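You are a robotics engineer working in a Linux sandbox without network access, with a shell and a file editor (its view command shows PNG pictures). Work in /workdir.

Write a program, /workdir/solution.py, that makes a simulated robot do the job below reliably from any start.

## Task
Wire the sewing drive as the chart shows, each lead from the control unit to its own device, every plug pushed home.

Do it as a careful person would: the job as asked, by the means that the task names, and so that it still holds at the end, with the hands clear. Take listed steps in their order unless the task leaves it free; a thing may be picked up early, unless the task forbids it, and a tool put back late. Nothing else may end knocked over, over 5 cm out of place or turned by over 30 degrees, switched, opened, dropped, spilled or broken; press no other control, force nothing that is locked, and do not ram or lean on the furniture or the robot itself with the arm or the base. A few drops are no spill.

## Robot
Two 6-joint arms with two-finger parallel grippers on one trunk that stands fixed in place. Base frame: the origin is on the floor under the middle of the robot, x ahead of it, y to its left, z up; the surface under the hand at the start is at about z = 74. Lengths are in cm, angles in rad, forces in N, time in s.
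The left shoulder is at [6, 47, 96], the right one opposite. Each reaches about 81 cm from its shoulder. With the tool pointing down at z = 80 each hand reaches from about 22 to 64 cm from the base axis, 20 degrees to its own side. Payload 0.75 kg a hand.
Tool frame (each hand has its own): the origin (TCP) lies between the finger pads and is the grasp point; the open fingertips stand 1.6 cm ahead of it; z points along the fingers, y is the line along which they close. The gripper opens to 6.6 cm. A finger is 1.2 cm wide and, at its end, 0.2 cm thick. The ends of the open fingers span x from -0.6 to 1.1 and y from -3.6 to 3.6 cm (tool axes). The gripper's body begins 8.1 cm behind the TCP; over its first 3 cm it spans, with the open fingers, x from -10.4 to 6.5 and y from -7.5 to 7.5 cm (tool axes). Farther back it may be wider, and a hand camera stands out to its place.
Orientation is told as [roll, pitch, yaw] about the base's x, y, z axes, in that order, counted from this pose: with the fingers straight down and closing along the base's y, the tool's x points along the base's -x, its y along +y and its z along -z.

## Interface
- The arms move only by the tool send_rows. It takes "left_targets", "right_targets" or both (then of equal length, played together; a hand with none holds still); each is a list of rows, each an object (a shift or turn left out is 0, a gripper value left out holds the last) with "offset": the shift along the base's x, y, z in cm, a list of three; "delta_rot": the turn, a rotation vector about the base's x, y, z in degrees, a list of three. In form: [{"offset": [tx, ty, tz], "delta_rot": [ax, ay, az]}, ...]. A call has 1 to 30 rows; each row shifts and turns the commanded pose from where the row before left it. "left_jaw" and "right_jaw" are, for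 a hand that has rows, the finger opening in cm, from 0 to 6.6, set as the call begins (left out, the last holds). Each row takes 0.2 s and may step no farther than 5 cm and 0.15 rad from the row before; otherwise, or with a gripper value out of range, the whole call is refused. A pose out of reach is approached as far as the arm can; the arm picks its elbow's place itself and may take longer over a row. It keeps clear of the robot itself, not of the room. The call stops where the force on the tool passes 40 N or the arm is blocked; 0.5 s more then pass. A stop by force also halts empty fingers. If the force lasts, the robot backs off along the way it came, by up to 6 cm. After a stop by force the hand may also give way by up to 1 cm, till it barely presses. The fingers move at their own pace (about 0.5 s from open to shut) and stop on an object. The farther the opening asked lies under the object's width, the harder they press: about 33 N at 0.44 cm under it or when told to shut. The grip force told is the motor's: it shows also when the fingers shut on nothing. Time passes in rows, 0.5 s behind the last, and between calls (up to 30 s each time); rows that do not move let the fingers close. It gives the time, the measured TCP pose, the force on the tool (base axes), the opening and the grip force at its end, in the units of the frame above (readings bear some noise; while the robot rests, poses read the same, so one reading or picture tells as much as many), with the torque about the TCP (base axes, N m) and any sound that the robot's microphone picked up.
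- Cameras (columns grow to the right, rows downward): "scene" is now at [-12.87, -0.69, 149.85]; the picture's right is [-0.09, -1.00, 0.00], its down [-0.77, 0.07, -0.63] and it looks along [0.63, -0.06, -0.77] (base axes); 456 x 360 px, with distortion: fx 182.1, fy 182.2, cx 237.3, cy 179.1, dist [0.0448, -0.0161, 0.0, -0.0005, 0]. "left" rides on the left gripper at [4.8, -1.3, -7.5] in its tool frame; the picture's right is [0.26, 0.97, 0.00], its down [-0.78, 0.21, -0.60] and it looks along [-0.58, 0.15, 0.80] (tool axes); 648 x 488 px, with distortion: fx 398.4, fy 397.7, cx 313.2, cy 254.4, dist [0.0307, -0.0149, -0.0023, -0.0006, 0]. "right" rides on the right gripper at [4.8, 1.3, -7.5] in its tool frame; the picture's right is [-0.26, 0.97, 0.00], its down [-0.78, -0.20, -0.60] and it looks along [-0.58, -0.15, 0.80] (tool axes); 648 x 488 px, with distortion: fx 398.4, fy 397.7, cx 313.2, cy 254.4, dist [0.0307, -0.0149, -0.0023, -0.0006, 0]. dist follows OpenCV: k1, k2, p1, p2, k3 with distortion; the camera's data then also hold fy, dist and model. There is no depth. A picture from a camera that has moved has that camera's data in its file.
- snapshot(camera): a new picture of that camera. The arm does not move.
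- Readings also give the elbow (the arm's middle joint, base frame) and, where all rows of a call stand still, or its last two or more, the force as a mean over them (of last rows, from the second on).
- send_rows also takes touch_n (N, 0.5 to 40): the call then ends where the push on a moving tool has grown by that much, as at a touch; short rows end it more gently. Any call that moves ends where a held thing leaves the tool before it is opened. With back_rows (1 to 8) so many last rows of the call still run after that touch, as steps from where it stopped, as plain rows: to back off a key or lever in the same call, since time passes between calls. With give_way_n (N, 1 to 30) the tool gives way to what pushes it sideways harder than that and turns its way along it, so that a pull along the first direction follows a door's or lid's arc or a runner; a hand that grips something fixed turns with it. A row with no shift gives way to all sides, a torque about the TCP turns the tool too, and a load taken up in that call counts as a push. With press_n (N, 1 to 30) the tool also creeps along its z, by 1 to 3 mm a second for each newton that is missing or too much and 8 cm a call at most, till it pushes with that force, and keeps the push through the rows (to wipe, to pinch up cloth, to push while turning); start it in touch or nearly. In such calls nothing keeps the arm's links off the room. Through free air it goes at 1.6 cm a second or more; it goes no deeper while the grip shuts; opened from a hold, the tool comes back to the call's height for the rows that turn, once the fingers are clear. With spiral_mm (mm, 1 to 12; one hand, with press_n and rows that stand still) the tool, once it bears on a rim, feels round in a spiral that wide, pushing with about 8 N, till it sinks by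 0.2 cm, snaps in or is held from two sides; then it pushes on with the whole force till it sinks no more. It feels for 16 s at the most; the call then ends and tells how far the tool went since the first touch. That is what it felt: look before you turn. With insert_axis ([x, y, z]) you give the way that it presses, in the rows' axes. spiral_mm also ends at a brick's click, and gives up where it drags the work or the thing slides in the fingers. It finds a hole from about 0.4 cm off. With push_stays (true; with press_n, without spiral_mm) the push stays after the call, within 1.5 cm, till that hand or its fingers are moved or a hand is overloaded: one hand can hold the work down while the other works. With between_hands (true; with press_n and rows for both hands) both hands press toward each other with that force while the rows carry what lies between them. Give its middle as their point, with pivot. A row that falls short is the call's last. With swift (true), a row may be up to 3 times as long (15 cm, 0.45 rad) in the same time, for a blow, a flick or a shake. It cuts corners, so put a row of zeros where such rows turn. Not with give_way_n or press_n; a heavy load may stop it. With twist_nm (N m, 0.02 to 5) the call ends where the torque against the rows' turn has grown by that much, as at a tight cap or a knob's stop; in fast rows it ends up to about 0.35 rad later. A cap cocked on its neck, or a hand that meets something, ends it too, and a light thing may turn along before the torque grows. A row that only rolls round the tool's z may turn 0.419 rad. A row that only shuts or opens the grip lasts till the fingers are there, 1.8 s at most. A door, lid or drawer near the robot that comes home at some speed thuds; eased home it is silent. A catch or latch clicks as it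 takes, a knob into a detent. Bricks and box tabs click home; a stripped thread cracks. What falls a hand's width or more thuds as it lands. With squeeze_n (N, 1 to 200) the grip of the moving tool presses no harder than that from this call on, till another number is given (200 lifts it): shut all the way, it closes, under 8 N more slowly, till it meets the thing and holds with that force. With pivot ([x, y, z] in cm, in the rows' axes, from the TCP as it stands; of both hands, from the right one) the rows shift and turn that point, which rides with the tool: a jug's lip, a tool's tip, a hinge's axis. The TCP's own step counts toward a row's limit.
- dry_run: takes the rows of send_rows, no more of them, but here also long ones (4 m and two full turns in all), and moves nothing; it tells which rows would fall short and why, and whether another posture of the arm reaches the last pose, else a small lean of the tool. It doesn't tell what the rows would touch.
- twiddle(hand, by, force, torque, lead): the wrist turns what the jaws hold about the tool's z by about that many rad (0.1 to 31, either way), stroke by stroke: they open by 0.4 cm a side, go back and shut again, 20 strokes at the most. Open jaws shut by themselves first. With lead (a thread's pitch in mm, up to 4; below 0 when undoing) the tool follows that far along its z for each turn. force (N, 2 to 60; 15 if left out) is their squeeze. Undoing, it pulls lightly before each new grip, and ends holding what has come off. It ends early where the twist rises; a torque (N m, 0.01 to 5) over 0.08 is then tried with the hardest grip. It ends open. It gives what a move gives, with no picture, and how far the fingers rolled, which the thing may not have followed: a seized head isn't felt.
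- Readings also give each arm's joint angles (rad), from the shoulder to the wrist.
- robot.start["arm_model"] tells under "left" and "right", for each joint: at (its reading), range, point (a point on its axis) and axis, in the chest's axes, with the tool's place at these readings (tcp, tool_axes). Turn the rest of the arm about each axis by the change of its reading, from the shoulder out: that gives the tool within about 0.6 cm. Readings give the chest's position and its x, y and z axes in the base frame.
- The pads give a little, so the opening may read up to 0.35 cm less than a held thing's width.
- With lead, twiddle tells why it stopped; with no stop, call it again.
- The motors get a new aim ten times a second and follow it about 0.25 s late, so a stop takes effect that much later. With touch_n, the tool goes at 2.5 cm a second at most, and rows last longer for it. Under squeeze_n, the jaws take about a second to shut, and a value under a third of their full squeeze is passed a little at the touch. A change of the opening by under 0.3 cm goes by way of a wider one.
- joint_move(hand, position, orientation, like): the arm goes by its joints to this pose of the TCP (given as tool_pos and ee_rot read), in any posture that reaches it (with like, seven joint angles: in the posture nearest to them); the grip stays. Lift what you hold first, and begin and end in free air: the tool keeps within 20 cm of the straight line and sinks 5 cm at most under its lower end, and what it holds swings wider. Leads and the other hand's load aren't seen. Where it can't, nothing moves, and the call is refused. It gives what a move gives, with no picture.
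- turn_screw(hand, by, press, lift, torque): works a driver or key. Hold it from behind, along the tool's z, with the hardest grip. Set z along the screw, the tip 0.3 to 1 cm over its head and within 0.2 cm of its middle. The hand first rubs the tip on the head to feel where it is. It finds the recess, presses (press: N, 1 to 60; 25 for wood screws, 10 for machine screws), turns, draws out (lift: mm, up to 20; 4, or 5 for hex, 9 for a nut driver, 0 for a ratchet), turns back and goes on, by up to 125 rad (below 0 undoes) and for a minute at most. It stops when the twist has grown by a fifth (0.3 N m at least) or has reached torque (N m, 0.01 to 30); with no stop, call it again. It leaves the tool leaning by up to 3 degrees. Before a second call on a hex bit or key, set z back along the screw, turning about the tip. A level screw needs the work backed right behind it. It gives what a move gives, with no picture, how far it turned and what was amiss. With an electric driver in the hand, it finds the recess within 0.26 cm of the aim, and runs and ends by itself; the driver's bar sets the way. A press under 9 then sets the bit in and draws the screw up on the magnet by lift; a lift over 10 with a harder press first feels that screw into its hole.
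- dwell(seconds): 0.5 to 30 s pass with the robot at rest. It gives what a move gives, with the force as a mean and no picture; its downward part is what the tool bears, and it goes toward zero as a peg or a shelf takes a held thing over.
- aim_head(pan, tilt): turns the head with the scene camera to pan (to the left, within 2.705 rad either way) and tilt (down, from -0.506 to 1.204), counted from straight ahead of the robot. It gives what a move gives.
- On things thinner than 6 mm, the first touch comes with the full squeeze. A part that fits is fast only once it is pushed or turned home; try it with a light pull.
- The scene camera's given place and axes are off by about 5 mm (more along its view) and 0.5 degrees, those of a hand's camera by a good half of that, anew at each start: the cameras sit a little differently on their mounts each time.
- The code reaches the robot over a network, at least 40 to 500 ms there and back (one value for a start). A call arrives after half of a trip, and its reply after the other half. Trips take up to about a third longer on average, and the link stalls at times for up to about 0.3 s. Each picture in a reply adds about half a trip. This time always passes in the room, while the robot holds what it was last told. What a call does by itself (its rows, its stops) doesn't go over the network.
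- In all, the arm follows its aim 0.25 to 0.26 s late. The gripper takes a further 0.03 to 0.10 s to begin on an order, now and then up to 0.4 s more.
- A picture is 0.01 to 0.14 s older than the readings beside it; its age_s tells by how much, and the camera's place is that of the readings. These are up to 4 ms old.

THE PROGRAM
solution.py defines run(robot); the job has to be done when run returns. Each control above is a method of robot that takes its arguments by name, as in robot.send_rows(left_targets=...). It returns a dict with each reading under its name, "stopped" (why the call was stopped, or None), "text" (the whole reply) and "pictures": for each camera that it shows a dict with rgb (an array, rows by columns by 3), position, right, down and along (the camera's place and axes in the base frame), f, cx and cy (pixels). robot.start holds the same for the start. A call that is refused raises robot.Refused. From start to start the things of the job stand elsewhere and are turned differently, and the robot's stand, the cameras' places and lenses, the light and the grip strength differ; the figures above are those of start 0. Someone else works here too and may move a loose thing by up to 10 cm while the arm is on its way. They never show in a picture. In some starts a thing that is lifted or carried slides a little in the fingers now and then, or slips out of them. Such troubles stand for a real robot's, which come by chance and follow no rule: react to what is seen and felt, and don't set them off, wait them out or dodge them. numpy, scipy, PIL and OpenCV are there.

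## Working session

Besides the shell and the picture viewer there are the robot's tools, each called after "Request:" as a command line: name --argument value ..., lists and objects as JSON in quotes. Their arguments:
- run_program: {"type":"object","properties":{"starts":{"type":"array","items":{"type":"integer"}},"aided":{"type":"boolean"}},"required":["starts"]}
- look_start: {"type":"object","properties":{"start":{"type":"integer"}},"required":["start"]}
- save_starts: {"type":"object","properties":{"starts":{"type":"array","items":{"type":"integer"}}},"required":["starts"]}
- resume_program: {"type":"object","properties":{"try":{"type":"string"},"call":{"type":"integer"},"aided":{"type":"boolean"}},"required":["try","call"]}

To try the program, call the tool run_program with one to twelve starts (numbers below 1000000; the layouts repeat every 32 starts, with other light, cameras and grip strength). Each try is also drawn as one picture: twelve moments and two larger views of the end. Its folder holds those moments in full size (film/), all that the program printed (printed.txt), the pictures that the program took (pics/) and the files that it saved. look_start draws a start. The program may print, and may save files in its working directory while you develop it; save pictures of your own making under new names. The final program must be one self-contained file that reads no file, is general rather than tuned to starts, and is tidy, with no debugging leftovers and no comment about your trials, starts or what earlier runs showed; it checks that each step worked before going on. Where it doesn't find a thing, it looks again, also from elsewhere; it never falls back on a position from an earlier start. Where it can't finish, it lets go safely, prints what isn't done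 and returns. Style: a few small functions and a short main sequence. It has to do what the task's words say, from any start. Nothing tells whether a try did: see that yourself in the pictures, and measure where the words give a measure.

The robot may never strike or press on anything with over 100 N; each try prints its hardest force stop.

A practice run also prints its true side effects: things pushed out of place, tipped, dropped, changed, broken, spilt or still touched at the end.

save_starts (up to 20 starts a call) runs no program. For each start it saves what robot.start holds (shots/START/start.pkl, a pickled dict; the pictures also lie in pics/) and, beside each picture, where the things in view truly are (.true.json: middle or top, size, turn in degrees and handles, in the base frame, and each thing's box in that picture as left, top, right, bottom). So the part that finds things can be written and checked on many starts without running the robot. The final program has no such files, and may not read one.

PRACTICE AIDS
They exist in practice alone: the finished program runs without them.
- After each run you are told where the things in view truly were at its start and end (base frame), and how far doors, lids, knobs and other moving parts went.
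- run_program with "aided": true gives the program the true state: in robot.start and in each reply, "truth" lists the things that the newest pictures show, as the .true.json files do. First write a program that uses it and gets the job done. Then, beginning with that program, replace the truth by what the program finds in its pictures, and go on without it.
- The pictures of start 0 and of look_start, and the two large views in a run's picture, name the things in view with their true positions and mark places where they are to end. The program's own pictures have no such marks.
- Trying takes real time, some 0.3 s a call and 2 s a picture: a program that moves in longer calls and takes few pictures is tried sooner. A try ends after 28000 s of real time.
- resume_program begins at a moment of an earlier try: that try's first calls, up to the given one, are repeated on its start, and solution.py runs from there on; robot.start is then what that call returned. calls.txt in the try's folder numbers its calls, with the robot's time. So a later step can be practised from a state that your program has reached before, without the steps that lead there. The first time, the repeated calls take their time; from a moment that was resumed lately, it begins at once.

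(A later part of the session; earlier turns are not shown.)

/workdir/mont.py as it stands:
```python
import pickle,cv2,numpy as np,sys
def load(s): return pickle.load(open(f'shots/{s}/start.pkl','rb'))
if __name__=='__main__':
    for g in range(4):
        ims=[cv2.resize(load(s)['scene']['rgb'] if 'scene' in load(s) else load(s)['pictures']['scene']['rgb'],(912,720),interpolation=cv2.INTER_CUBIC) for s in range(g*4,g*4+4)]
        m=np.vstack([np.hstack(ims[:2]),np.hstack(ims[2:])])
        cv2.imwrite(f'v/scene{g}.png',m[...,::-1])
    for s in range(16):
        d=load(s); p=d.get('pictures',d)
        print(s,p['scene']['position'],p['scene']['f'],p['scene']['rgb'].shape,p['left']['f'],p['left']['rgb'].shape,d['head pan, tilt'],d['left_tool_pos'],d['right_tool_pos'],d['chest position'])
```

View /workdir/v/scene0.png

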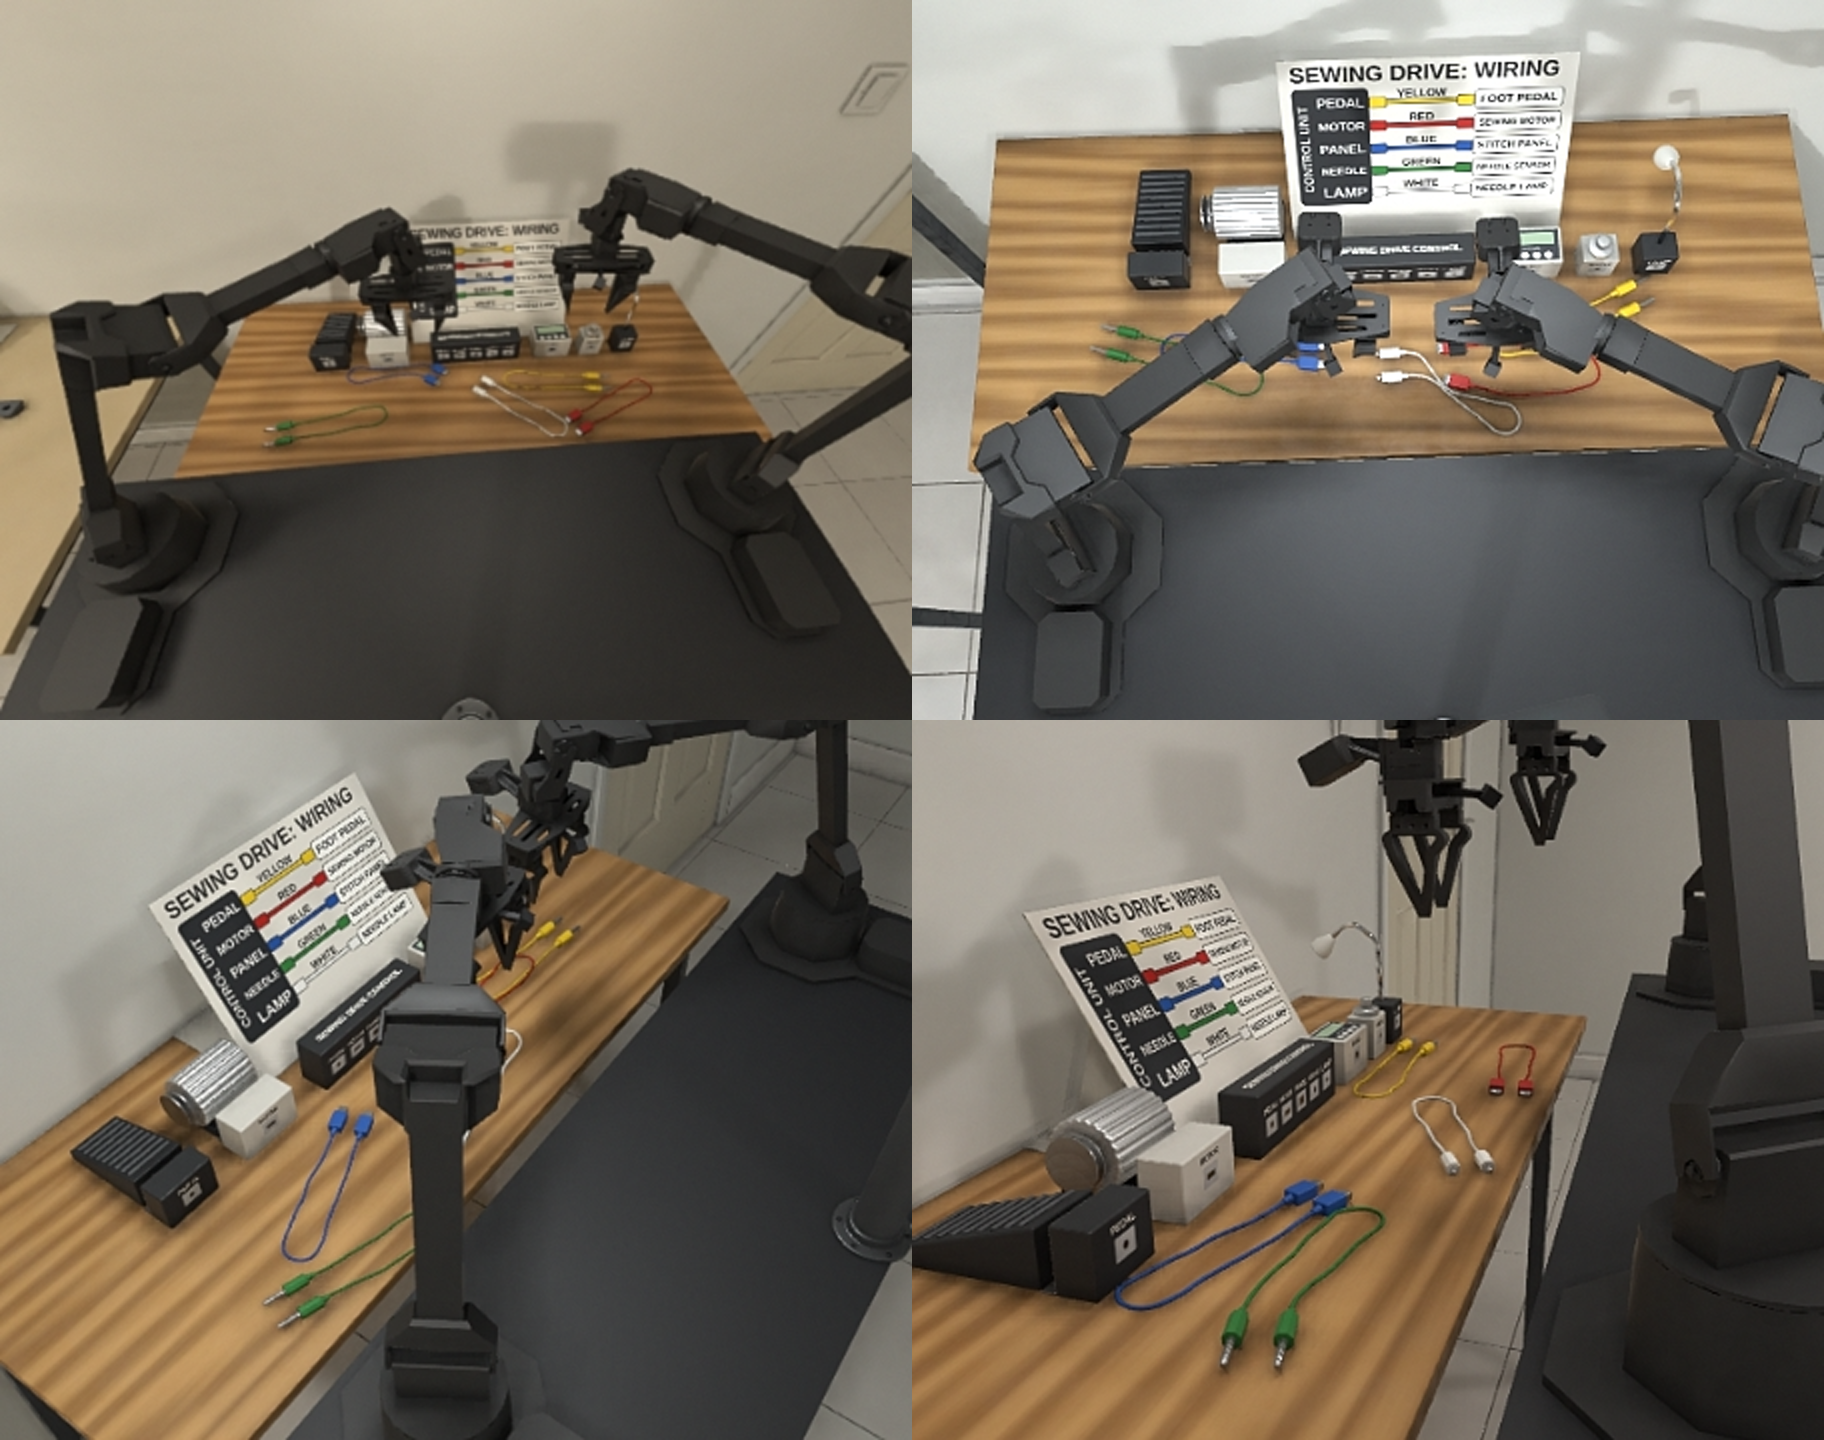

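```bash
cd /workdir; python3 - <<'E'
from mont import *
import json
for s in range(16):
    d=load(s); p=d['pictures']
    print(s,list(p),p['scene']['position'],p['scene']['f'],p['scene']['rgb'].shape,p['left']['f'],p['left']['rgb'].shape,p['left'].get('dist'),p['right']['f'],d.get('head pan, tilt'),d['left_tool_pos'],d['right_tool_pos'],d['chest position'])
    T={}
    for c in ['scene','left','right']:
        for t in json.load(open(f'shots/{s}/pics/000_{c}.true.json'))['things']:
            T[(t['name'],tuple(t['centre']))]=t
    for k,t in sorted(T.items()):
        if 'lead' not in k[0]: print('    ',k,t.get('yaw'),t.get('tilt'),t.get('size'))
E
```

```text
0 ['scene', 'right', 'left'] [-12.87  -0.69 149.85] 182.1 (360, 456, 3) 398.4 (488, 648, 3) [ 0.0307 -0.0149 -0.0023 -0.0006  0.    ] 398.4 [-0.087, 0.885] [34.69, 6.23, 101.6] [33.43, -25.09, 105.79] [0.01, -0.02, 95.99]
     ('blue plug', (42.0, 4.8, 74.7)) 147.0 90 [2.0, 1.4, 5.3]
     ('blue plug', (45.2, 2.8, 74.7)) 147.0 90 [2.0, 1.4, 5.3]
     ('green plug', (28.0, 38.3, 74.7)) 10.0 90 [1.5, 1.5, 7.0]
     ('green plug', (31.8, 39.0, 74.7)) 10.0 90 [1.5, 1.5, 7.0]
     ('red plug', (25.5, -30.2, 74.7)) 26.0 90 [2.0, 1.4, 4.9]
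     ('red plug', (28.9, -28.5, 74.7)) 25.0 90 [2.0, 1.4, 4.9]
     ('white plug', (37.5, -7.0, 74.7)) -38.0 90 [1.5, 1.5, 5.0]
     ('white plug', (40.5, -9.3, 74.7)) -38.0 90 [1.5, 1.5, 5.0]
     ('wiring chart', (64.9, -11.5, 87.3)) -90.0 0 [42.0, 19.3, 26.5]
     ('yellow plug', (36.1, -36.6, 74.7)) 172.0 90 [1.5, 1.5, 7.0]
     ('yellow plug', (39.9, -37.1, 74.7)) 172.0 90 [1.5, 1.5, 7.0]
1 ['scene', 'right', 'left'] [ -7.17   6.79 219.05] 490.3 (360, 456, 3) 398.4 (488, 648, 3) [ 0.0307 -0.0149 -0.0023 -0.0006  0.    ] 398.4 None [26.12, 12.49, 109.88] [27.72, -7.9, 105.03] [0.01, 0.0, 96.0]
     ('blue plug', (34.6, 17.3, 74.7)) 171.0 90 [2.0, 1.4, 5.3]
     ('blue plug', (37.5, 17.2, 74.7)) 174.0 90 [2.0, 1.4, 5.3]
     ('green plug', (37.2, 47.5, 74.7)) -17.0 90 [1.5, 1.5, 7.0]
     ('green plug', (40.7, 46.0, 74.8)) -16.0 88 [1.5, 1.5, 7.0]
     ('red plug', (30.8, -5.4, 74.7)) -17.0 90 [2.0, 1.4, 4.9]
     ('red plug', (36.5, -4.7, 74.7)) 4.0 90 [2.0, 1.4, 4.9]
     ('white plug', (32.0, 4.8, 74.7)) 2.0 90 [1.5, 1.5, 5.0]
     ('white plug', (35.8, 5.0, 74.7)) 2.0 90 [1.5, 1.5, 5.0]
     ('wiring chart', (64.9, -1.5, 87.3)) -90.0 0 [42.0, 19.3, 26.5]
     ('yellow plug', (41.8, -33.2, 74.7)) -157.0 90 [1.5, 1.5, 7.0]
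     ('yellow plug', (45.5, -33.0, 74.7)) -156.0 90 [1.5, 1.5, 7.0]
2 ['scene', 'right', 'left'] [-22.34  80.27 180.19] 490.3 (360, 456, 3) 398.4 (488, 648, 3) [ 0.0307 -0.0149 -0.0023 -0.0006  0.    ] 398.4 None [26.88, 10.5, 106.4] [33.04, -12.06, 104.32] [-0.01, 0.01, 96.0]
     ('blue plug', (43.5, 16.7, 74.7)) -158.0 90 [2.0, 1.4, 5.3]
     ('blue plug', (47.0, 18.2, 74.7)) -158.0 90 [2.0, 1.4, 5.3]
     ('green plug', (30.4, 43.4, 74.7)) -18.0 90 [1.5, 1.5, 7.0]
     ('green plug', (34.0, 42.2, 74.7)) -18.0 90 [1.5, 1.5, 7.0]
     ('red plug', (41.8, -6.1, 74.7)) 23.0 90 [2.0, 1.4, 4.9]
     ('red plug', (45.3, -4.6, 74.7)) 23.0 90 [2.0, 1.4, 4.9]
     ('white plug', (31.1, 10.0, 74.7)) 13.0 90 [1.5, 1.5, 5.0]
     ('white plug', (34.8, 10.8, 74.7)) 13.0 90 [1.5, 1.5, 5.0]
     ('wiring chart', (69.9, -1.5, 87.3)) -90.0 0 [42.0, 19.3, 26.5]
     ('yellow plug', (42.6, -35.7, 74.7)) 175.0 90 [1.5, 1.5, 7.0]
     ('yellow plug', (46.4, -36.0, 74.7)) 175.0 90 [1.5, 1.5, 7.0]
3 ['scene', 'right', 'left'] [ 12.02  91.25 113.92] 446.9 (360, 456, 3) 398.4 (488, 648, 3) [ 0.0307 -0.0149 -0.0023 -0.0006  0.    ] 398.4 None [33.27, 11.82, 103.74] [26.58, -11.26, 108.43] [-0.01, 0.01, 95.99]
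     ('blue plug', (41.0, 18.0, 74.7)) 160.0 90 [2.0, 1.4, 5.3]
     ('blue plug', (44.6, 16.7, 74.7)) 160.0 90 [2.0, 1.4, 5.3]
     ('green plug', (36.2, 39.8, 74.7)) 15.0 90 [1.5, 1.5, 7.0]
     ('green plug', (39.9, 40.8, 74.7)) 15.0 90 [1.5, 1.5, 7.0]
     ('red plug', (28.6, -21.9, 74.7)) 7.0 90 [2.0, 1.4, 4.9]
     ('red plug', (32.4, -21.5, 74.7)) 7.0 90 [2.0, 1.4, 4.9]
     ('white plug', (28.8, 3.7, 74.7)) 26.0 90 [1.5, 1.5, 5.0]
     ('white plug', (32.3, 5.4, 74.7)) 26.0 90 [1.5, 1.5, 5.0]
     ('yellow plug', (46.0, -36.6, 74.7)) 172.0 90 [1.5, 1.5, 7.0]
     ('yellow plug', (49.7, -37.1, 74.7)) 172.0 90 [1.5, 1.5, 7.0]
4 ['scene', 'right', 'left'] [  6.07 105.58 107.44] 485.6 (360, 456, 3) 398.4 (488, 648, 3) [ 0.0307 -0.0149 -0.0023 -0.0006  0.    ] 398.4 None [34.84, 23.04, 104.63] [34.72, -5.96, 100.37] [-0.01, 0.01, 95.99]
     ('blue plug', (39.4, 27.5, 74.7)) -162.0 90 [2.0, 1.4, 5.3]
     ('blue plug', (43.0, 28.6, 74.7)) -162.0 90 [2.0, 1.4, 5.3]
     ('green plug', (42.6, 56.6, 74.7)) 13.0 90 [1.5, 1.5, 7.0]
     ('green plug', (46.3, 57.4, 74.7)) 13.0 90 [1.5, 1.5, 7.0]
     ('red plug', (41.8, -1.6, 74.7)) -7.0 90 [2.0, 1.4, 4.9]
     ('red plug', (45.5, -1.9, 74.7)) -11.0 90 [2.0, 1.4, 4.9]
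     ('white plug', (32.9, 8.3, 74.7)) -31.0 90 [1.5, 1.5, 5.0]
     ('white plug', (36.1, 6.4, 74.7)) -31.0 90 [1.5, 1.5, 5.0]
     ('wiring chart', (69.9, 3.5, 87.3)) -90.0 0 [42.0, 19.3, 26.5]
     ('yellow plug', (45.1, -35.4, 74.7)) -158.0 90 [1.5, 1.5, 7.0]
     ('yellow plug', (48.7, -32.9, 74.7)) -163.0 90 [1.5, 1.5, 7.0]
5 ['scene', 'right', 'left'] [  2.42  90.14 122.82] 422.5 (360, 456, 3) 398.4 (488, 648, 3) [ 0.0307 -0.0149 -0.0023 -0.0006  0.    ] 398.4 None [33.75, 10.41, 103.15] [31.1, -16.68, 109.82] [-0.0, -0.01, 96.0]
     ('blue plug', (45.8, 7.3, 74.7)) -156.0 90 [2.0, 1.4, 5.3]
     ('blue plug', (49.3, 8.8, 74.7)) -156.0 90 [2.0, 1.4, 5.3]
     ('green plug', (38.3, 45.2, 74.7)) 16.0 90 [1.5, 1.5, 7.0]
     ('green plug', (42.0, 46.2, 74.7)) 16.0 90 [1.5, 1.5, 7.0]
     ('red plug', (38.1, -10.1, 74.7)) -13.0 90 [2.0, 1.4, 4.9]
     ('red plug', (41.7, -10.9, 74.7)) -16.0 90 [2.0, 1.4, 4.9]
     ('white plug', (30.2, -1.0, 74.7)) 22.0 90 [1.5, 1.5, 5.0]
     ('white plug', (33.7, 0.4, 74.7)) 22.0 90 [1.5, 1.5, 5.0]
     ('wiring chart', (69.9, -6.5, 87.3)) -90.0 0 [42.0, 19.3, 26.5]
     ('yellow plug', (40.6, -39.5, 74.7)) 180.0 90 [1.5, 1.5, 7.0]
     ('yellow plug', (44.4, -39.5, 74.7)) 179.0 90 [1.5, 1.5, 7.0]
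6 ['scene', 'right', 'left'] [ -2.5   76.16 119.83] 434.1 (360, 456, 3) 398.4 (488, 648, 3) [ 0.0307 -0.0149 -0.0023 -0.0006  0.    ] 398.4 None [27.68, 8.25, 105.64] [30.56, -17.67, 106.56] [-0.0, 0.0, 96.01]
     ('blue plug', (39.9, 17.8, 74.7)) -179.0 90 [2.0, 1.4, 5.3]
     ('blue plug', (43.7, 17.9, 74.7)) -179.0 90 [2.0, 1.4, 5.3]
     ('green plug', (28.7, 25.9, 74.7)) -15.0 90 [1.5, 1.5, 7.0]
     ('green plug', (32.4, 24.9, 74.7)) -15.0 90 [1.5, 1.5, 7.0]
     ('red plug', (32.3, -27.6, 74.7)) -1.0 90 [2.0, 1.4, 4.9]
     ('red plug', (36.1, -27.7, 74.7)) -1.0 90 [2.0, 1.4, 4.9]
     ('white plug', (38.8, -2.0, 74.7)) 13.0 90 [1.5, 1.5, 5.0]
     ('white plug', (42.2, -1.6, 74.7)) 13.0 90 [1.5, 1.5, 5.0]
     ('yellow plug', (44.4, -31.0, 74.7)) 177.0 89 [1.5, 1.5, 7.0]
     ('yellow plug', (48.1, -31.7, 74.7)) 178.0 90 [1.5, 1.5, 7.0]
7 ['scene', 'right', 'left'] [ -7.09  -9.72 217.65] 490.3 (360, 456, 3) 398.4 (488, 648, 3) [ 0.0307 -0.0149 -0.0023 -0.0006  0.    ] 398.4 None [31.52, 15.93, 103.14] [26.99, -10.25, 106.35] [0.0, -0.0, 95.99]
     ('blue plug', (39.9, 25.5, 74.7)) -155.0 90 [2.0, 1.4, 5.3]
     ('blue plug', (43.3, 27.1, 74.7)) -155.0 90 [2.0, 1.4, 5.3]
     ('green plug', (32.7, 46.4, 74.7)) -5.0 90 [1.5, 1.5, 7.0]
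     ('green plug', (36.5, 46.1, 74.7)) -5.0 90 [1.5, 1.5, 7.0]
     ('red plug', (24.3, -16.1, 74.7)) 28.0 90 [2.0, 1.4, 4.9]
     ('red plug', (27.6, -14.3, 74.7)) 28.0 90 [2.0, 1.4, 4.9]
     ('white plug', (30.4, 8.1, 74.7)) 9.0 90 [1.5, 1.5, 5.0]
     ('white plug', (33.7, 8.6, 74.7)) 5.0 90 [1.5, 1.5, 5.0]
     ('wiring chart', (64.1, -4.6, 87.3)) -88.0 0 [42.0, 19.3, 26.5]
     ('yellow plug', (40.5, -26.7, 74.7)) -142.0 90 [1.5, 1.5, 7.0]
     ('yellow plug', (43.3, -24.2, 74.7)) -142.0 90 [1.5, 1.5, 7.0]
8 ['scene', 'right', 'left'] [ 18.66 -63.78 156.36] 409.2 (360, 456, 3) 398.4 (488, 648, 3) [ 0.0307 -0.0149 -0.0023 -0.0006  0.    ] 398.4 None [32.19, 14.67, 105.95] [33.74, -10.2, 102.48] [0.01, 0.0, 96.01]
     ('blue plug', (46.1, 14.9, 74.7)) 180.0 90 [2.0, 1.4, 5.3]
     ('blue plug', (50.3, 17.0, 74.7)) 171.0 90 [2.0, 1.4, 5.3]
     ('green plug', (39.0, 47.7, 74.7)) 10.0 90 [1.5, 1.5, 7.0]
     ('green plug', (42.1, 52.0, 74.7)) 20.0 90 [1.5, 1.5, 7.0]
     ('red plug', (38.3, -6.2, 74.7)) -7.0 90 [2.0, 1.4, 4.9]
     ('red plug', (42.0, -6.5, 74.7)) -6.0 89 [2.0, 1.4, 4.9]
     ('white plug', (28.7, 15.9, 74.7)) 16.0 90 [1.5, 1.5, 5.0]
     ('white plug', (32.3, 17.0, 74.7)) 16.0 90 [1.5, 1.5, 5.0]
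     ('wiring chart', (69.9, -1.5, 87.3)) -90.0 0 [42.0, 19.3, 26.5]
     ('yellow plug', (43.5, -20.6, 74.7)) -146.0 90 [1.5, 1.5, 7.0]
     ('yellow plug', (46.6, -18.5, 74.7)) -146.0 90 [1.5, 1.5, 7.0]
9 ['scene', 'right', 'left'] [-24.52  55.75 120.24] 490.3 (360, 456, 3) 398.4 (488, 648, 3) [ 0.0307 -0.0149 -0.0023 -0.0006  0.    ] 398.4 None [35.14, 0.43, 97.86] [36.07, -35.27, 103.56] [0.01, -0.02, 95.99]
     ('blue plug', (39.1, 8.2, 74.7)) -167.0 90 [2.0, 1.4, 5.3]
     ('blue plug', (42.8, 9.1, 74.7)) -167.0 90 [2.0, 1.4, 5.3]
     ('green plug', (26.0, 14.3, 74.7)) 36.0 90 [1.5, 1.5, 7.0]
     ('green plug', (29.1, 16.6, 74.7)) 36.0 90 [1.5, 1.5, 7.0]
     ('red plug', (34.4, -19.5, 74.7)) -23.0 90 [2.0, 1.4, 4.9]
     ('red plug', (37.8, -21.0, 74.7)) -23.0 90 [2.0, 1.4, 4.9]
     ('white plug', (38.6, -7.5, 74.7)) -22.0 90 [1.5, 1.5, 5.0]
     ('white plug', (42.1, -8.9, 74.7)) -22.0 90 [1.5, 1.5, 5.0]
     ('wiring chart', (64.9, -16.5, 87.3)) -90.0 0 [42.0, 19.3, 26.5]
     ('yellow plug', (41.7, -39.1, 74.7)) -154.0 90 [1.5, 1.5, 7.0]
     ('yellow plug', (45.1, -37.4, 74.7)) -154.0 90 [1.5, 1.5, 7.0]
10 ['scene', 'right', 'left'] [-22.41 -87.22 227.02] 490.3 (360, 456, 3) 398.4 (488, 648, 3) [ 0.0307 -0.0149 -0.0023 -0.0006  0.    ] 398.4 None [32.75, 13.18, 105.94] [26.42, -11.61, 108.41] [-0.0, -0.0, 96.01]
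     ('blue plug', (34.9, 12.3, 74.7)) -175.0 90 [2.0, 1.4, 5.3]
     ('blue plug', (38.5, 13.1, 74.7)) -169.0 89 [2.0, 1.4, 5.3]
     ('green plug', (30.5, 39.7, 74.8)) 19.0 89 [1.5, 1.5, 7.0]
     ('green plug', (34.5, 39.0, 74.8)) 21.0 88 [1.5, 1.5, 7.0]
     ('red plug', (33.5, -27.9, 74.7)) 11.0 90 [2.0, 1.4, 4.9]
     ('red plug', (37.2, -27.2, 74.7)) 10.0 90 [2.0, 1.4, 4.9]
     ('white plug', (43.6, 6.7, 74.7)) -35.0 90 [1.5, 1.5, 5.0]
     ('white plug', (46.7, 4.5, 74.7)) -35.0 90 [1.5, 1.5, 5.0]
     ('yellow plug', (42.5, -27.9, 74.7)) 162.0 90 [1.5, 1.5, 7.0]
     ('yellow plug', (46.1, -29.1, 74.7)) 162.0 90 [1.5, 1.5, 7.0]
11 ['scene', 'right', 'left'] [ -1.51  91.32 116.75] 442.0 (360, 456, 3) 398.4 (488, 648, 3) [ 0.0307 -0.0149 -0.0023 -0.0006  0.    ] 398.4 None [33.64, 24.81, 106.61] [28.02, -6.67, 106.74] [0.02, -0.02, 96.0]
     ('blue plug', (38.0, 17.4, 74.7)) 158.0 90 [2.0, 1.4, 5.3]
     ('blue plug', (41.5, 15.9, 74.7)) 158.0 90 [2.0, 1.4, 5.3]
     ('green plug', (33.4, 45.7, 74.7)) -9.0 90 [1.5, 1.5, 7.0]
     ('green plug', (37.1, 45.1, 74.7)) -9.0 90 [1.5, 1.5, 7.0]
     ('red plug', (32.0, -11.5, 74.7)) 9.0 90 [2.0, 1.4, 4.9]
     ('red plug', (35.8, -10.9, 74.7)) 9.0 90 [2.0, 1.4, 4.9]
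     ('white plug', (41.2, 6.1, 74.7)) 32.0 90 [1.5, 1.5, 5.0]
     ('white plug', (44.4, 8.1, 74.7)) 32.0 90 [1.5, 1.5, 5.0]
     ('yellow plug', (46.4, -15.0, 74.7)) 163.0 90 [1.5, 1.5, 7.0]
     ('yellow plug', (50.0, -16.0, 74.7)) 163.0 90 [1.5, 1.5, 7.0]
12 ['scene', 'right', 'left'] [-12.85   2.57 212.44] 490.3 (360, 456, 3) 398.4 (488, 648, 3) [ 0.0307 -0.0149 -0.0023 -0.0006  0.    ] 398.4 None [32.07, 14.85, 104.12] [32.22, -14.43, 100.31] [0.01, -0.0, 96.01]
     ('blue plug', (40.7, 17.4, 74.7)) -153.0 90 [2.0, 1.4, 5.3]
     ('blue plug', (44.1, 19.1, 74.7)) -153.0 90 [2.0, 1.4, 5.3]
     ('green plug', (32.5, 29.9, 74.7)) 0.0 90 [1.5, 1.5, 7.0]
     ('green plug', (36.3, 29.9, 74.7)) 0.0 90 [1.5, 1.5, 7.0]
     ('red plug', (24.6, -22.9, 74.7)) 22.0 90 [2.0, 1.4, 4.9]
     ('red plug', (28.1, -21.5, 74.7)) 21.0 90 [2.0, 1.4, 4.9]
     ('white plug', (31.7, -5.0, 74.7)) -26.0 90 [1.5, 1.5, 5.0]
     ('white plug', (35.1, -6.7, 74.7)) -26.0 90 [1.5, 1.5, 5.0]
     ('wiring chart', (64.9, -6.5, 87.3)) -90.0 0 [42.0, 19.3, 26.5]
     ('yellow plug', (39.1, -37.2, 74.7)) -158.0 90 [1.5, 1.5, 7.0]
     ('yellow plug', (42.6, -35.8, 74.7)) -158.0 90 [1.5, 1.5, 7.0]
13 ['scene', 'right', 'left'] [ -3.52  -9.69 183.38] 399.7 (360, 456, 3) 398.4 (488, 648, 3) [ 0.0307 -0.0149 -0.0023 -0.0006  0.    ] 398.4 None [38.08, 16.94, 98.1] [34.17, -8.38, 102.38] [0.02, 0.01, 96.02]
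     ('blue plug', (37.5, 18.2, 74.7)) -142.0 90 [2.0, 1.4, 5.3]
     ('blue plug', (40.5, 20.5, 74.7)) -142.0 90 [2.0, 1.4, 5.3]
     ('green plug', (28.2, 49.9, 74.7)) 26.0 90 [1.5, 1.5, 7.0]
     ('green plug', (31.6, 51.5, 74.7)) 25.0 90 [1.5, 1.5, 7.0]
     ('red plug', (36.8, -4.7, 74.7)) -27.0 90 [2.0, 1.4, 4.9]
     ('red plug', (40.2, -6.5, 74.7)) -27.0 88 [2.0, 1.4, 4.9]
     ('white plug', (33.0, 7.5, 74.7)) 21.0 90 [1.5, 1.5, 5.0]
     ('white plug', (36.6, 8.9, 74.7)) 21.0 90 [1.5, 1.5, 5.0]
     ('wiring chart', (64.9, -1.5, 87.3)) -90.0 0 [42.0, 19.3, 26.5]
     ('yellow plug', (32.8, -29.3, 74.7)) 164.0 90 [1.5, 1.5, 7.0]
     ('yellow plug', (36.4, -30.3, 74.7)) 164.0 90 [1.5, 1.5, 7.0]
14 ['scene', 'right', 'left'] [ -1.94 -23.22 180.86] 380.2 (360, 456, 3) 398.4 (488, 648, 3) [ 0.0307 -0.0149 -0.0023 -0.0006  0.    ] 398.4 None [34.62, 6.56, 103.27] [38.44, -32.59, 103.05] [-0.01, 0.01, 95.99]
     ('blue plug', (35.9, 11.1, 74.7)) -176.0 90 [2.0, 1.4, 5.3]
     ('blue plug', (39.7, 11.3, 74.7)) -176.0 90 [2.0, 1.4, 5.3]
     ('green plug', (25.8, 26.7, 74.7)) -8.0 90 [1.5, 1.5, 7.0]
     ('green plug', (29.5, 26.1, 74.7)) -8.0 90 [1.5, 1.5, 7.0]
     ('red plug', (24.4, -27.0, 74.7)) -2.0 90 [2.0, 1.4, 4.9]
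     ('red plug', (28.2, -27.1, 74.7)) -2.0 90 [2.0, 1.4, 4.9]
     ('white plug', (32.4, -3.3, 74.7)) 12.0 90 [1.5, 1.5, 5.0]
     ('white plug', (36.2, -2.5, 74.7)) 12.0 90 [1.5, 1.5, 5.0]
     ('wiring chart', (65.1, -10.6, 87.3)) -89.0 0 [42.0, 19.3, 26.5]
     ('yellow plug', (36.4, -49.0, 74.7)) 175.0 90 [1.5, 1.5, 7.0]
     ('yellow plug', (40.2, -49.3, 74.7)) 175.0 90 [1.5, 1.5, 7.0]
15 ['scene', 'right', 'left'] [  5.45  79.35 111.05] 456.6 (360, 456, 3) 398.4 (488, 648, 3) [ 0.0307 -0.0149 -0.0023 -0.0006  0.    ] 398.4 None [35.13, 0.82, 97.89] [29.92, -29.18, 111.22] [-0.01, -0.0, 96.02]
     ('blue plug', (28.0, 0.7, 74.7)) 163.0 90 [2.0, 1.4, 5.3]
     ('blue plug', (31.5, -1.3, 74.7)) 156.0 88 [2.0, 1.4, 5.3]
     ('green plug', (33.0, 28.7, 74.7)) 1.0 90 [1.5, 1.5, 7.0]
     ('green plug', (39.8, 27.8, 74.7)) -1.0 89 [1.5, 1.5, 7.0]
     ('red plug', (39.1, -21.8, 74.7)) -6.0 89 [2.0, 1.4, 4.9]
     ('red plug', (41.6, -21.8, 74.7)) -1.0 90 [2.0, 1.4, 4.9]
     ('white plug', (33.1, -7.7, 74.7)) -21.0 90 [1.5, 1.5, 5.0]
     ('white plug', (36.6, -9.1, 74.7)) -21.0 90 [1.5, 1.5, 5.0]
     ('wiring chart', (64.9, -16.5, 87.3)) -90.0 0 [42.0, 19.3, 26.5]
     ('yellow plug', (38.5, -48.4, 74.7)) -163.0 90 [1.5, 1.5, 7.0]
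     ('yellow plug', (42.1, -47.2, 74.7)) -168.0 90 [1.5, 1.5, 7.0]
```

View /workdir/v/scene1.png

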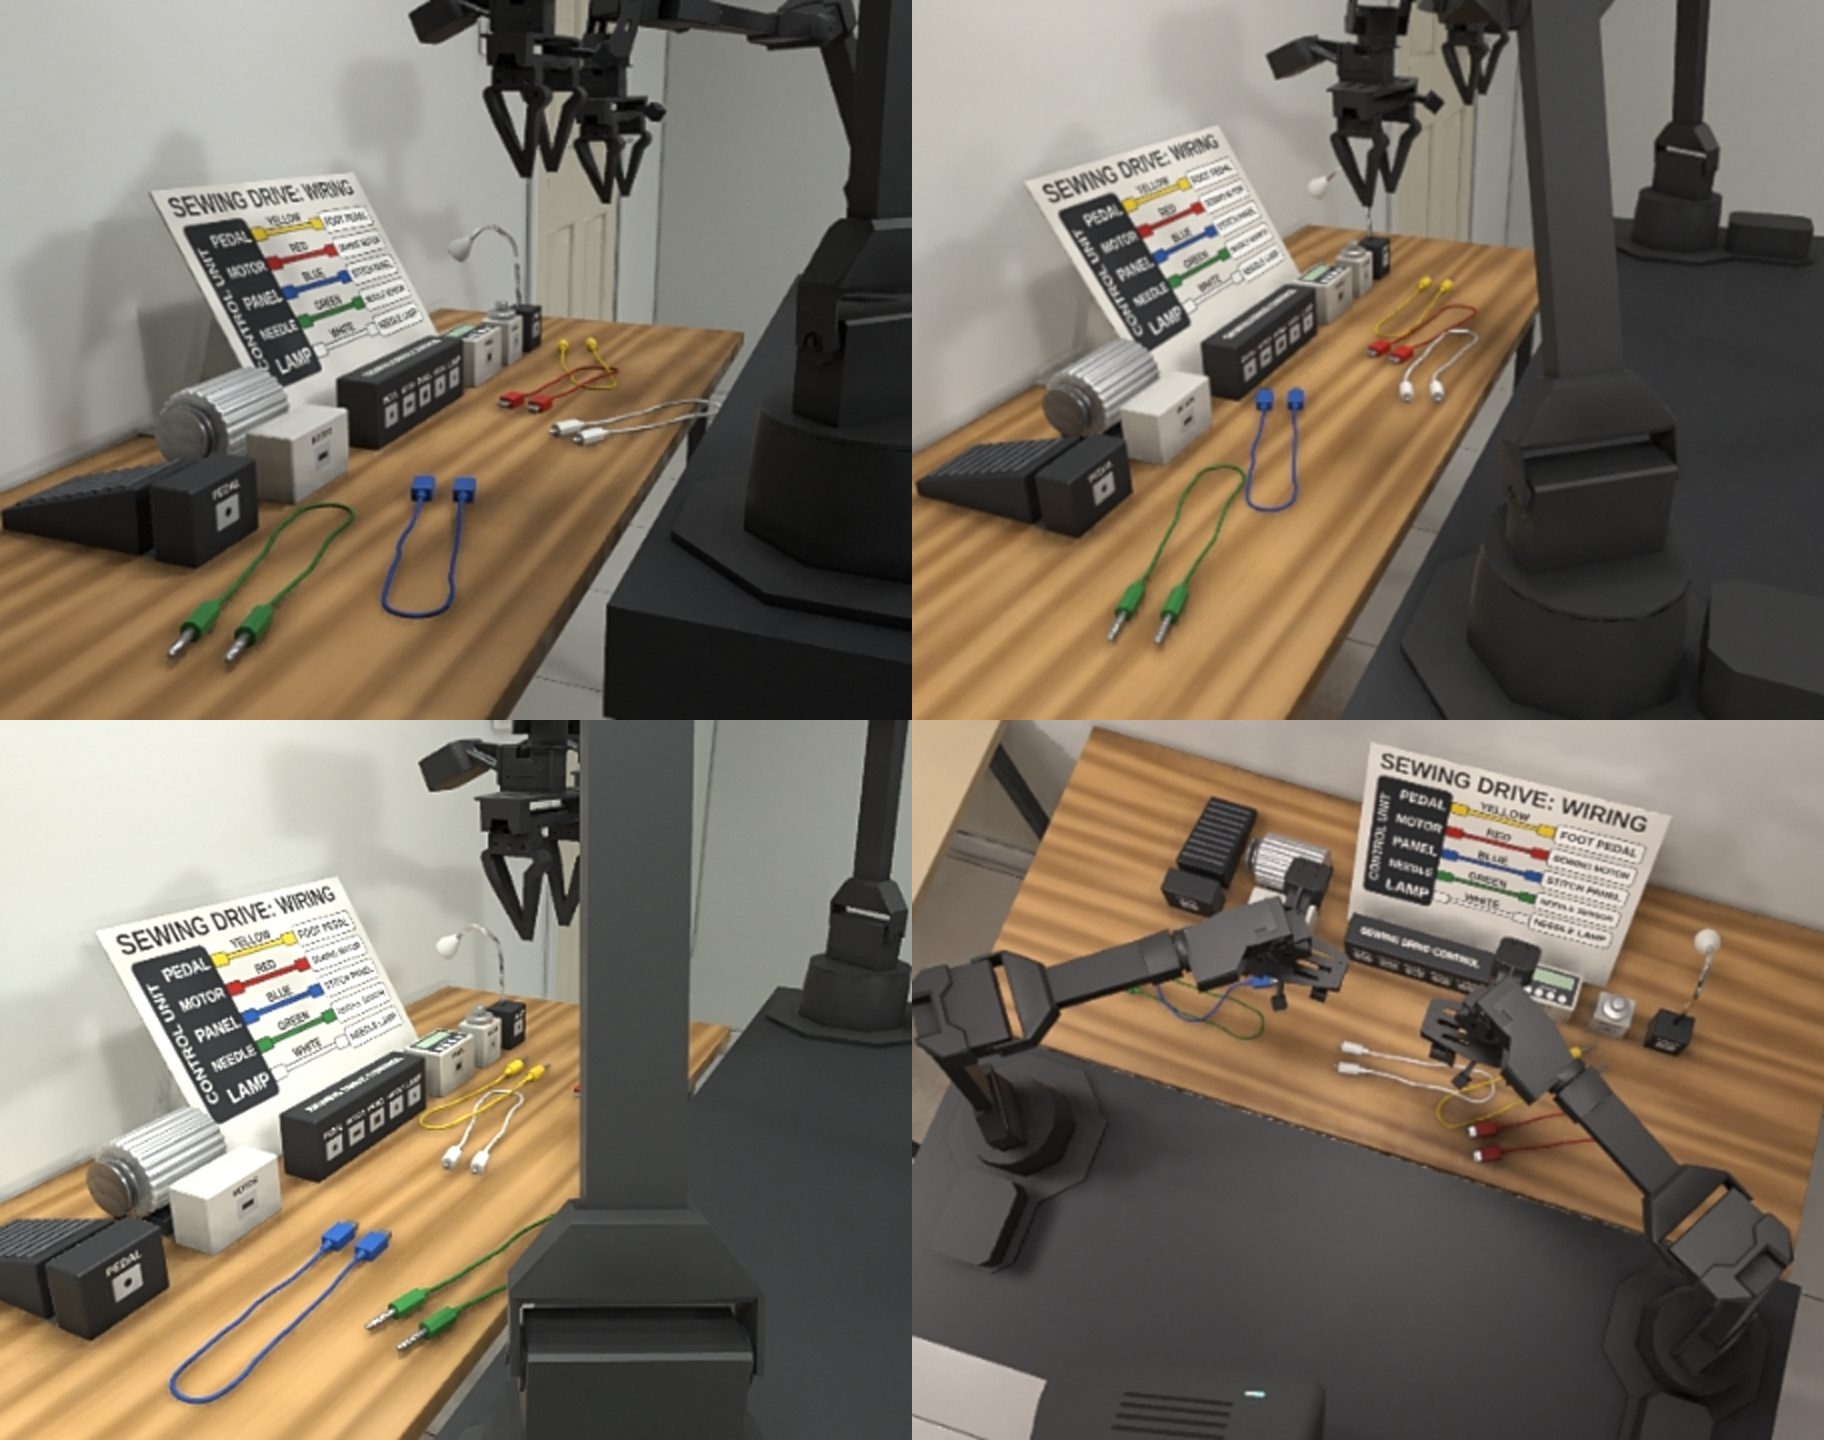

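```bash
cd /workdir; cat > solution.py <<'E'
import numpy as np, os, time, pickle
from scipy.spatial.transform import Rotation as Rot
R0=np.diag([-1.,1,-1])
def rmat(rpy): return Rot.from_euler('xyz',rpy).as_matrix()@R0
def tool(yaw,pitch,roll=0): return Rot.from_euler('xyz',np.radians([roll,-pitch,yaw])).as_matrix()@R0
def run(robot):
    print(os.getcwd(), os.listdir('.'), os.cpu_count(), os.path.exists('/workdir/mont.py'))
    print([a for a in dir(robot) if not a.startswith('_')])
    s=robot.start
    print(s.keys())
    cmd={h:(np.array(s[h+'_tool_pos']),rmat(s[h+'_ee_rot'])) for h in ('left','right')}
    log=[]
    def move(h,p,R,**k):
        p0,Ra=cmd[h]; p=np.array(p,float)
        rv=Rot.from_matrix(R@Ra.T).as_rotvec()
        n=int(max(1,np.ceil(np.linalg.norm(p-p0)/3),np.ceil(np.linalg.norm(rv)/0.12)))
        rows=[{'offset':list((p-p0)/n),'delta_rot':list(np.degrees(rv)/n)}]*n
        t=time.time()
        r=robot.send_rows(**{h+'_targets':rows},**k)
        cmd[h]=(p,R)
        print('move',h,p,'real %.2f'%(time.time()-t),list(r['pictures']),r['stopped'],r['t'],r[h+'_tool_pos'],np.degrees(Rot.from_matrix(rmat(r[h+'_ee_rot'])@R.T).as_rotvec()).round(2),r[h+'_wrist_force'])
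        return r
    def snap(h):
        t=time.time()
        r=robot.snapshot(camera=h)
        print('snap real %.2f'%(time.time()-t),list(r.keys()))
        log.append((h,r))
        return r
    r=move('left',[35,10,92],tool(0,20)); print(r['text'])
    r=snap('left'); print(r['text'])
    for h,p,R in [('left',[42,22,84],tool(0,30)),('left',[44,24,80],tool(0,30)),('left',[44,10,82],tool(0,30)),('left',[40,0,84],tool(-15,35)),('left',[43,-4,80],tool(-15,35)),
                  ('left',[33,25,95],tool(0,0)),
                  ('right',[36,-20,90],tool(0,20)),('right',[44,-12,81],tool(0,30)),('right',[44,-26,81],tool(0,30)),('right',[44,-38,81],tool(0,30)),
                  ('right',[37,-10,88],tool(50,0)),('right',[38,-9,79],tool(52,0)),('right',[28,-30,88],tool(115,0)),('right',[27,-29,79],tool(115,0)),('right',[33,-30,95],tool(0,0))]:
        move(h,p,R); snap(h)
    pickle.dump(log,open('log.pkl','wb'))
E
```

```text
(no output)
```

Request:
run_program --starts '[0]' --aided true

```text
start 0: the program ran to its end; ended at 41 s after 32 calls; force stops 0; side effects: none; picture: runs/003_start0/film.png
truly, at the start (base frame, cm): yellow lead middle [39.9, -23.1, 74.3]; yellow plug middle [36.1, -36.6, 74.7], turned 172.0 degrees; yellow plug middle [39.9, -37.1, 74.7], turned 172.0 degrees; red lead middle [32.7, -40.9, 74.3]; red plug middle [25.5, -30.2, 74.7], turned 26.0 degrees; red plug middle [28.9, -28.5, 74.7], turned 25.0 degrees; blue lead middle [45.7, 16.1, 74.3]; blue plug middle [42.0, 4.8, 74.7], turned 147.0 degrees; blue plug middle [45.2, 2.8, 74.7], turned 147.0 degrees; green lead middle [32.2, 25.0, 74.3]; green plug middle [28.0, 38.3, 74.7], turned 10.0 degrees; green plug middle [31.8, 39.0, 74.7], turned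 10.0 degrees; white lead middle [31.1, -18.2, 74.3]; white plug middle [37.5, -7.0, 74.7], turned -38.0 degrees; white plug middle [40.5, -9.3, 74.7], turned -38.0 degrees; wiring chart middle [64.9, -11.5, 87.3], turned -90.0 degrees
truly, at the end (base frame, cm): yellow lead middle [39.9, -23.1, 74.3]; yellow plug middle [36.1, -36.6, 74.7], turned 172.0 degrees; yellow plug middle [39.9, -37.1, 74.7], turned 172.0 degrees; red lead middle [32.7, -40.9, 74.3]; red plug middle [25.5, -30.2, 74.7], turned 26.0 degrees; red plug middle [28.9, -28.5, 74.7], turned 25.0 degrees; blue lead middle [45.7, 16.1, 74.3]; blue plug middle [42.0, 4.8, 74.7], turned 147.0 degrees; blue plug middle [45.2, 2.8, 74.7], turned 147.0 degrees; green lead middle [32.2, 25.0, 74.3]; green plug middle [28.0, 38.3, 74.7], turned 10.0 degrees; green plug middle [31.8, 39.0, 74.7], turned 10.0 degrees; white lead middle [31.1, -18.2, 74.3]; white plug middle [37.5, -7.0, 74.7], turned -38.0 degrees; white plug middle [40.5, -9.3, 74.7], turned -38.0 degrees; wiring chart middle [64.9, -11.5, 87.3], turned -90.0 degrees
1, 4.5]
snap real 1.30 ['stopped', 'text', 'taken', 'truth', 'pictures']
move left [44. 24. 80.] real 0.81 [] None 5.9 [43.86, 24.0, 80.81] [-0.84 -0.48 -0.32] [1.1, -1.8, 4.5]
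snap real 1.40 ['stopped', 'text', 'taken', 'truth', 'pictures']
move left [44. 10. 82.] real 1.20 [] None 8.2 [43.67, 10.4, 82.24] [-0.15 -0.08 -0.72] [-6.7, 8.6, 2.2]
snap real 1.29 ['stopped', 'text', 'taken', 'truth', 'pictures']
move left [40.  0. 84.] real 0.88 [] None 10.4 [39.66, 0.34, 84.12] [-0.2   0.17 -0.81] [-6.3, 10.7, 1.4]
snap real 1.41 ['stopped', 'text', 'taken', 'truth', 'pictures']
move left [43. -4. 80.] real 0.90 [] None 12.2 [42.64, -3.61, 80.08] [ 0.12  0.08 -0.92] [-7.4, 14.0, 2.9]
snap real 1.34 ['stopped', 'text', 'taken', 'truth', 'pictures']
move left [33. 25. 95.] real 1.91 [] None 16.0 [33.06, 24.93, 95.24] [-0.17 -0.11 -0.11] [8.5, -6.7, -2.1]
snap real 1.26 ['stopped', 'text', 'taken', 'truth', 'pictures']
move right [ 36. -20.  90.] real 1.20 [] None 18.5 [36.03, -20.06, 90.53] [ 0.27 -0.11  0.21] [1.1, 1.5, 5.4]
snap real 1.41 ['stopped', 'text', 'taken', 'truth', 'pictures']
move right [ 44. -12.  81.] real 1.13 [] None 20.7 [43.58, -12.72, 80.83] [-0.5   0.32  0.  ] [-6.3, -7.2, 4.0]
snap real 1.29 ['stopped', 'text', 'taken', 'truth', 'pictures']
move right [ 44. -26.  81.] real 1.14 [] None 23.0 [43.7, -26.27, 80.39] [-0.55  0.61  0.09] [7.3, 5.8, -5.6]
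snap real 1.28 ['stopped', 'text', 'taken', 'truth', 'pictures']
move right [ 44. -38.  81.] real 1.00 [] None 25.0 [43.71, -38.11, 80.74] [ 0.1   0.49 -0.29] [8.3, 3.3, -5.8]
snap real 1.55 ['stopped', 'text', 'taken', 'truth', 'pictures']
move right [ 37. -10.  88.] real 1.57 [] None 28.3 [36.66, -10.33, 87.82] [-0.05  0.56  0.13] [-8.3, -9.6, -0.3]
snap real 1.29 ['stopped', 'text', 'taken', 'truth', 'pictures']
move right [38. -9. 79.] real 0.97 [] None 30.4 [37.55, -9.31, 79.08] [0.02 0.86 0.08] [-4.8, -5.6, 3.1]
snap real 1.33 ['stopped', 'text', 'taken', 'truth', 'pictures']
move right [ 28. -30.  88.] real 1.64 [] None 33.7 [28.01, -29.94, 88.07] [-0.16  1.57 -0.12] [6.7, 5.0, -4.0]
snap real 1.23 ['stopped', 'text', 'taken', 'truth', 'pictures']
move right [ 27. -29.  79.] real 0.80 [] None 35.7 [27.04, -29.03, 79.58] [0.08 1.05 0.11] [1.6, 0.9, 4.0]
snap real 1.30 ['stopped', 'text', 'taken', 'truth', 'pictures']
move right [ 33. -30.  95.] real 2.31 [] None 40.4 [32.5, -30.21, 94.42] [-0.23  0.8   0.52] [0.4, 1.1, -6.6]
snap real 1.26 ['stopped', 'text', 'taken', 'truth', 'pictures']
```

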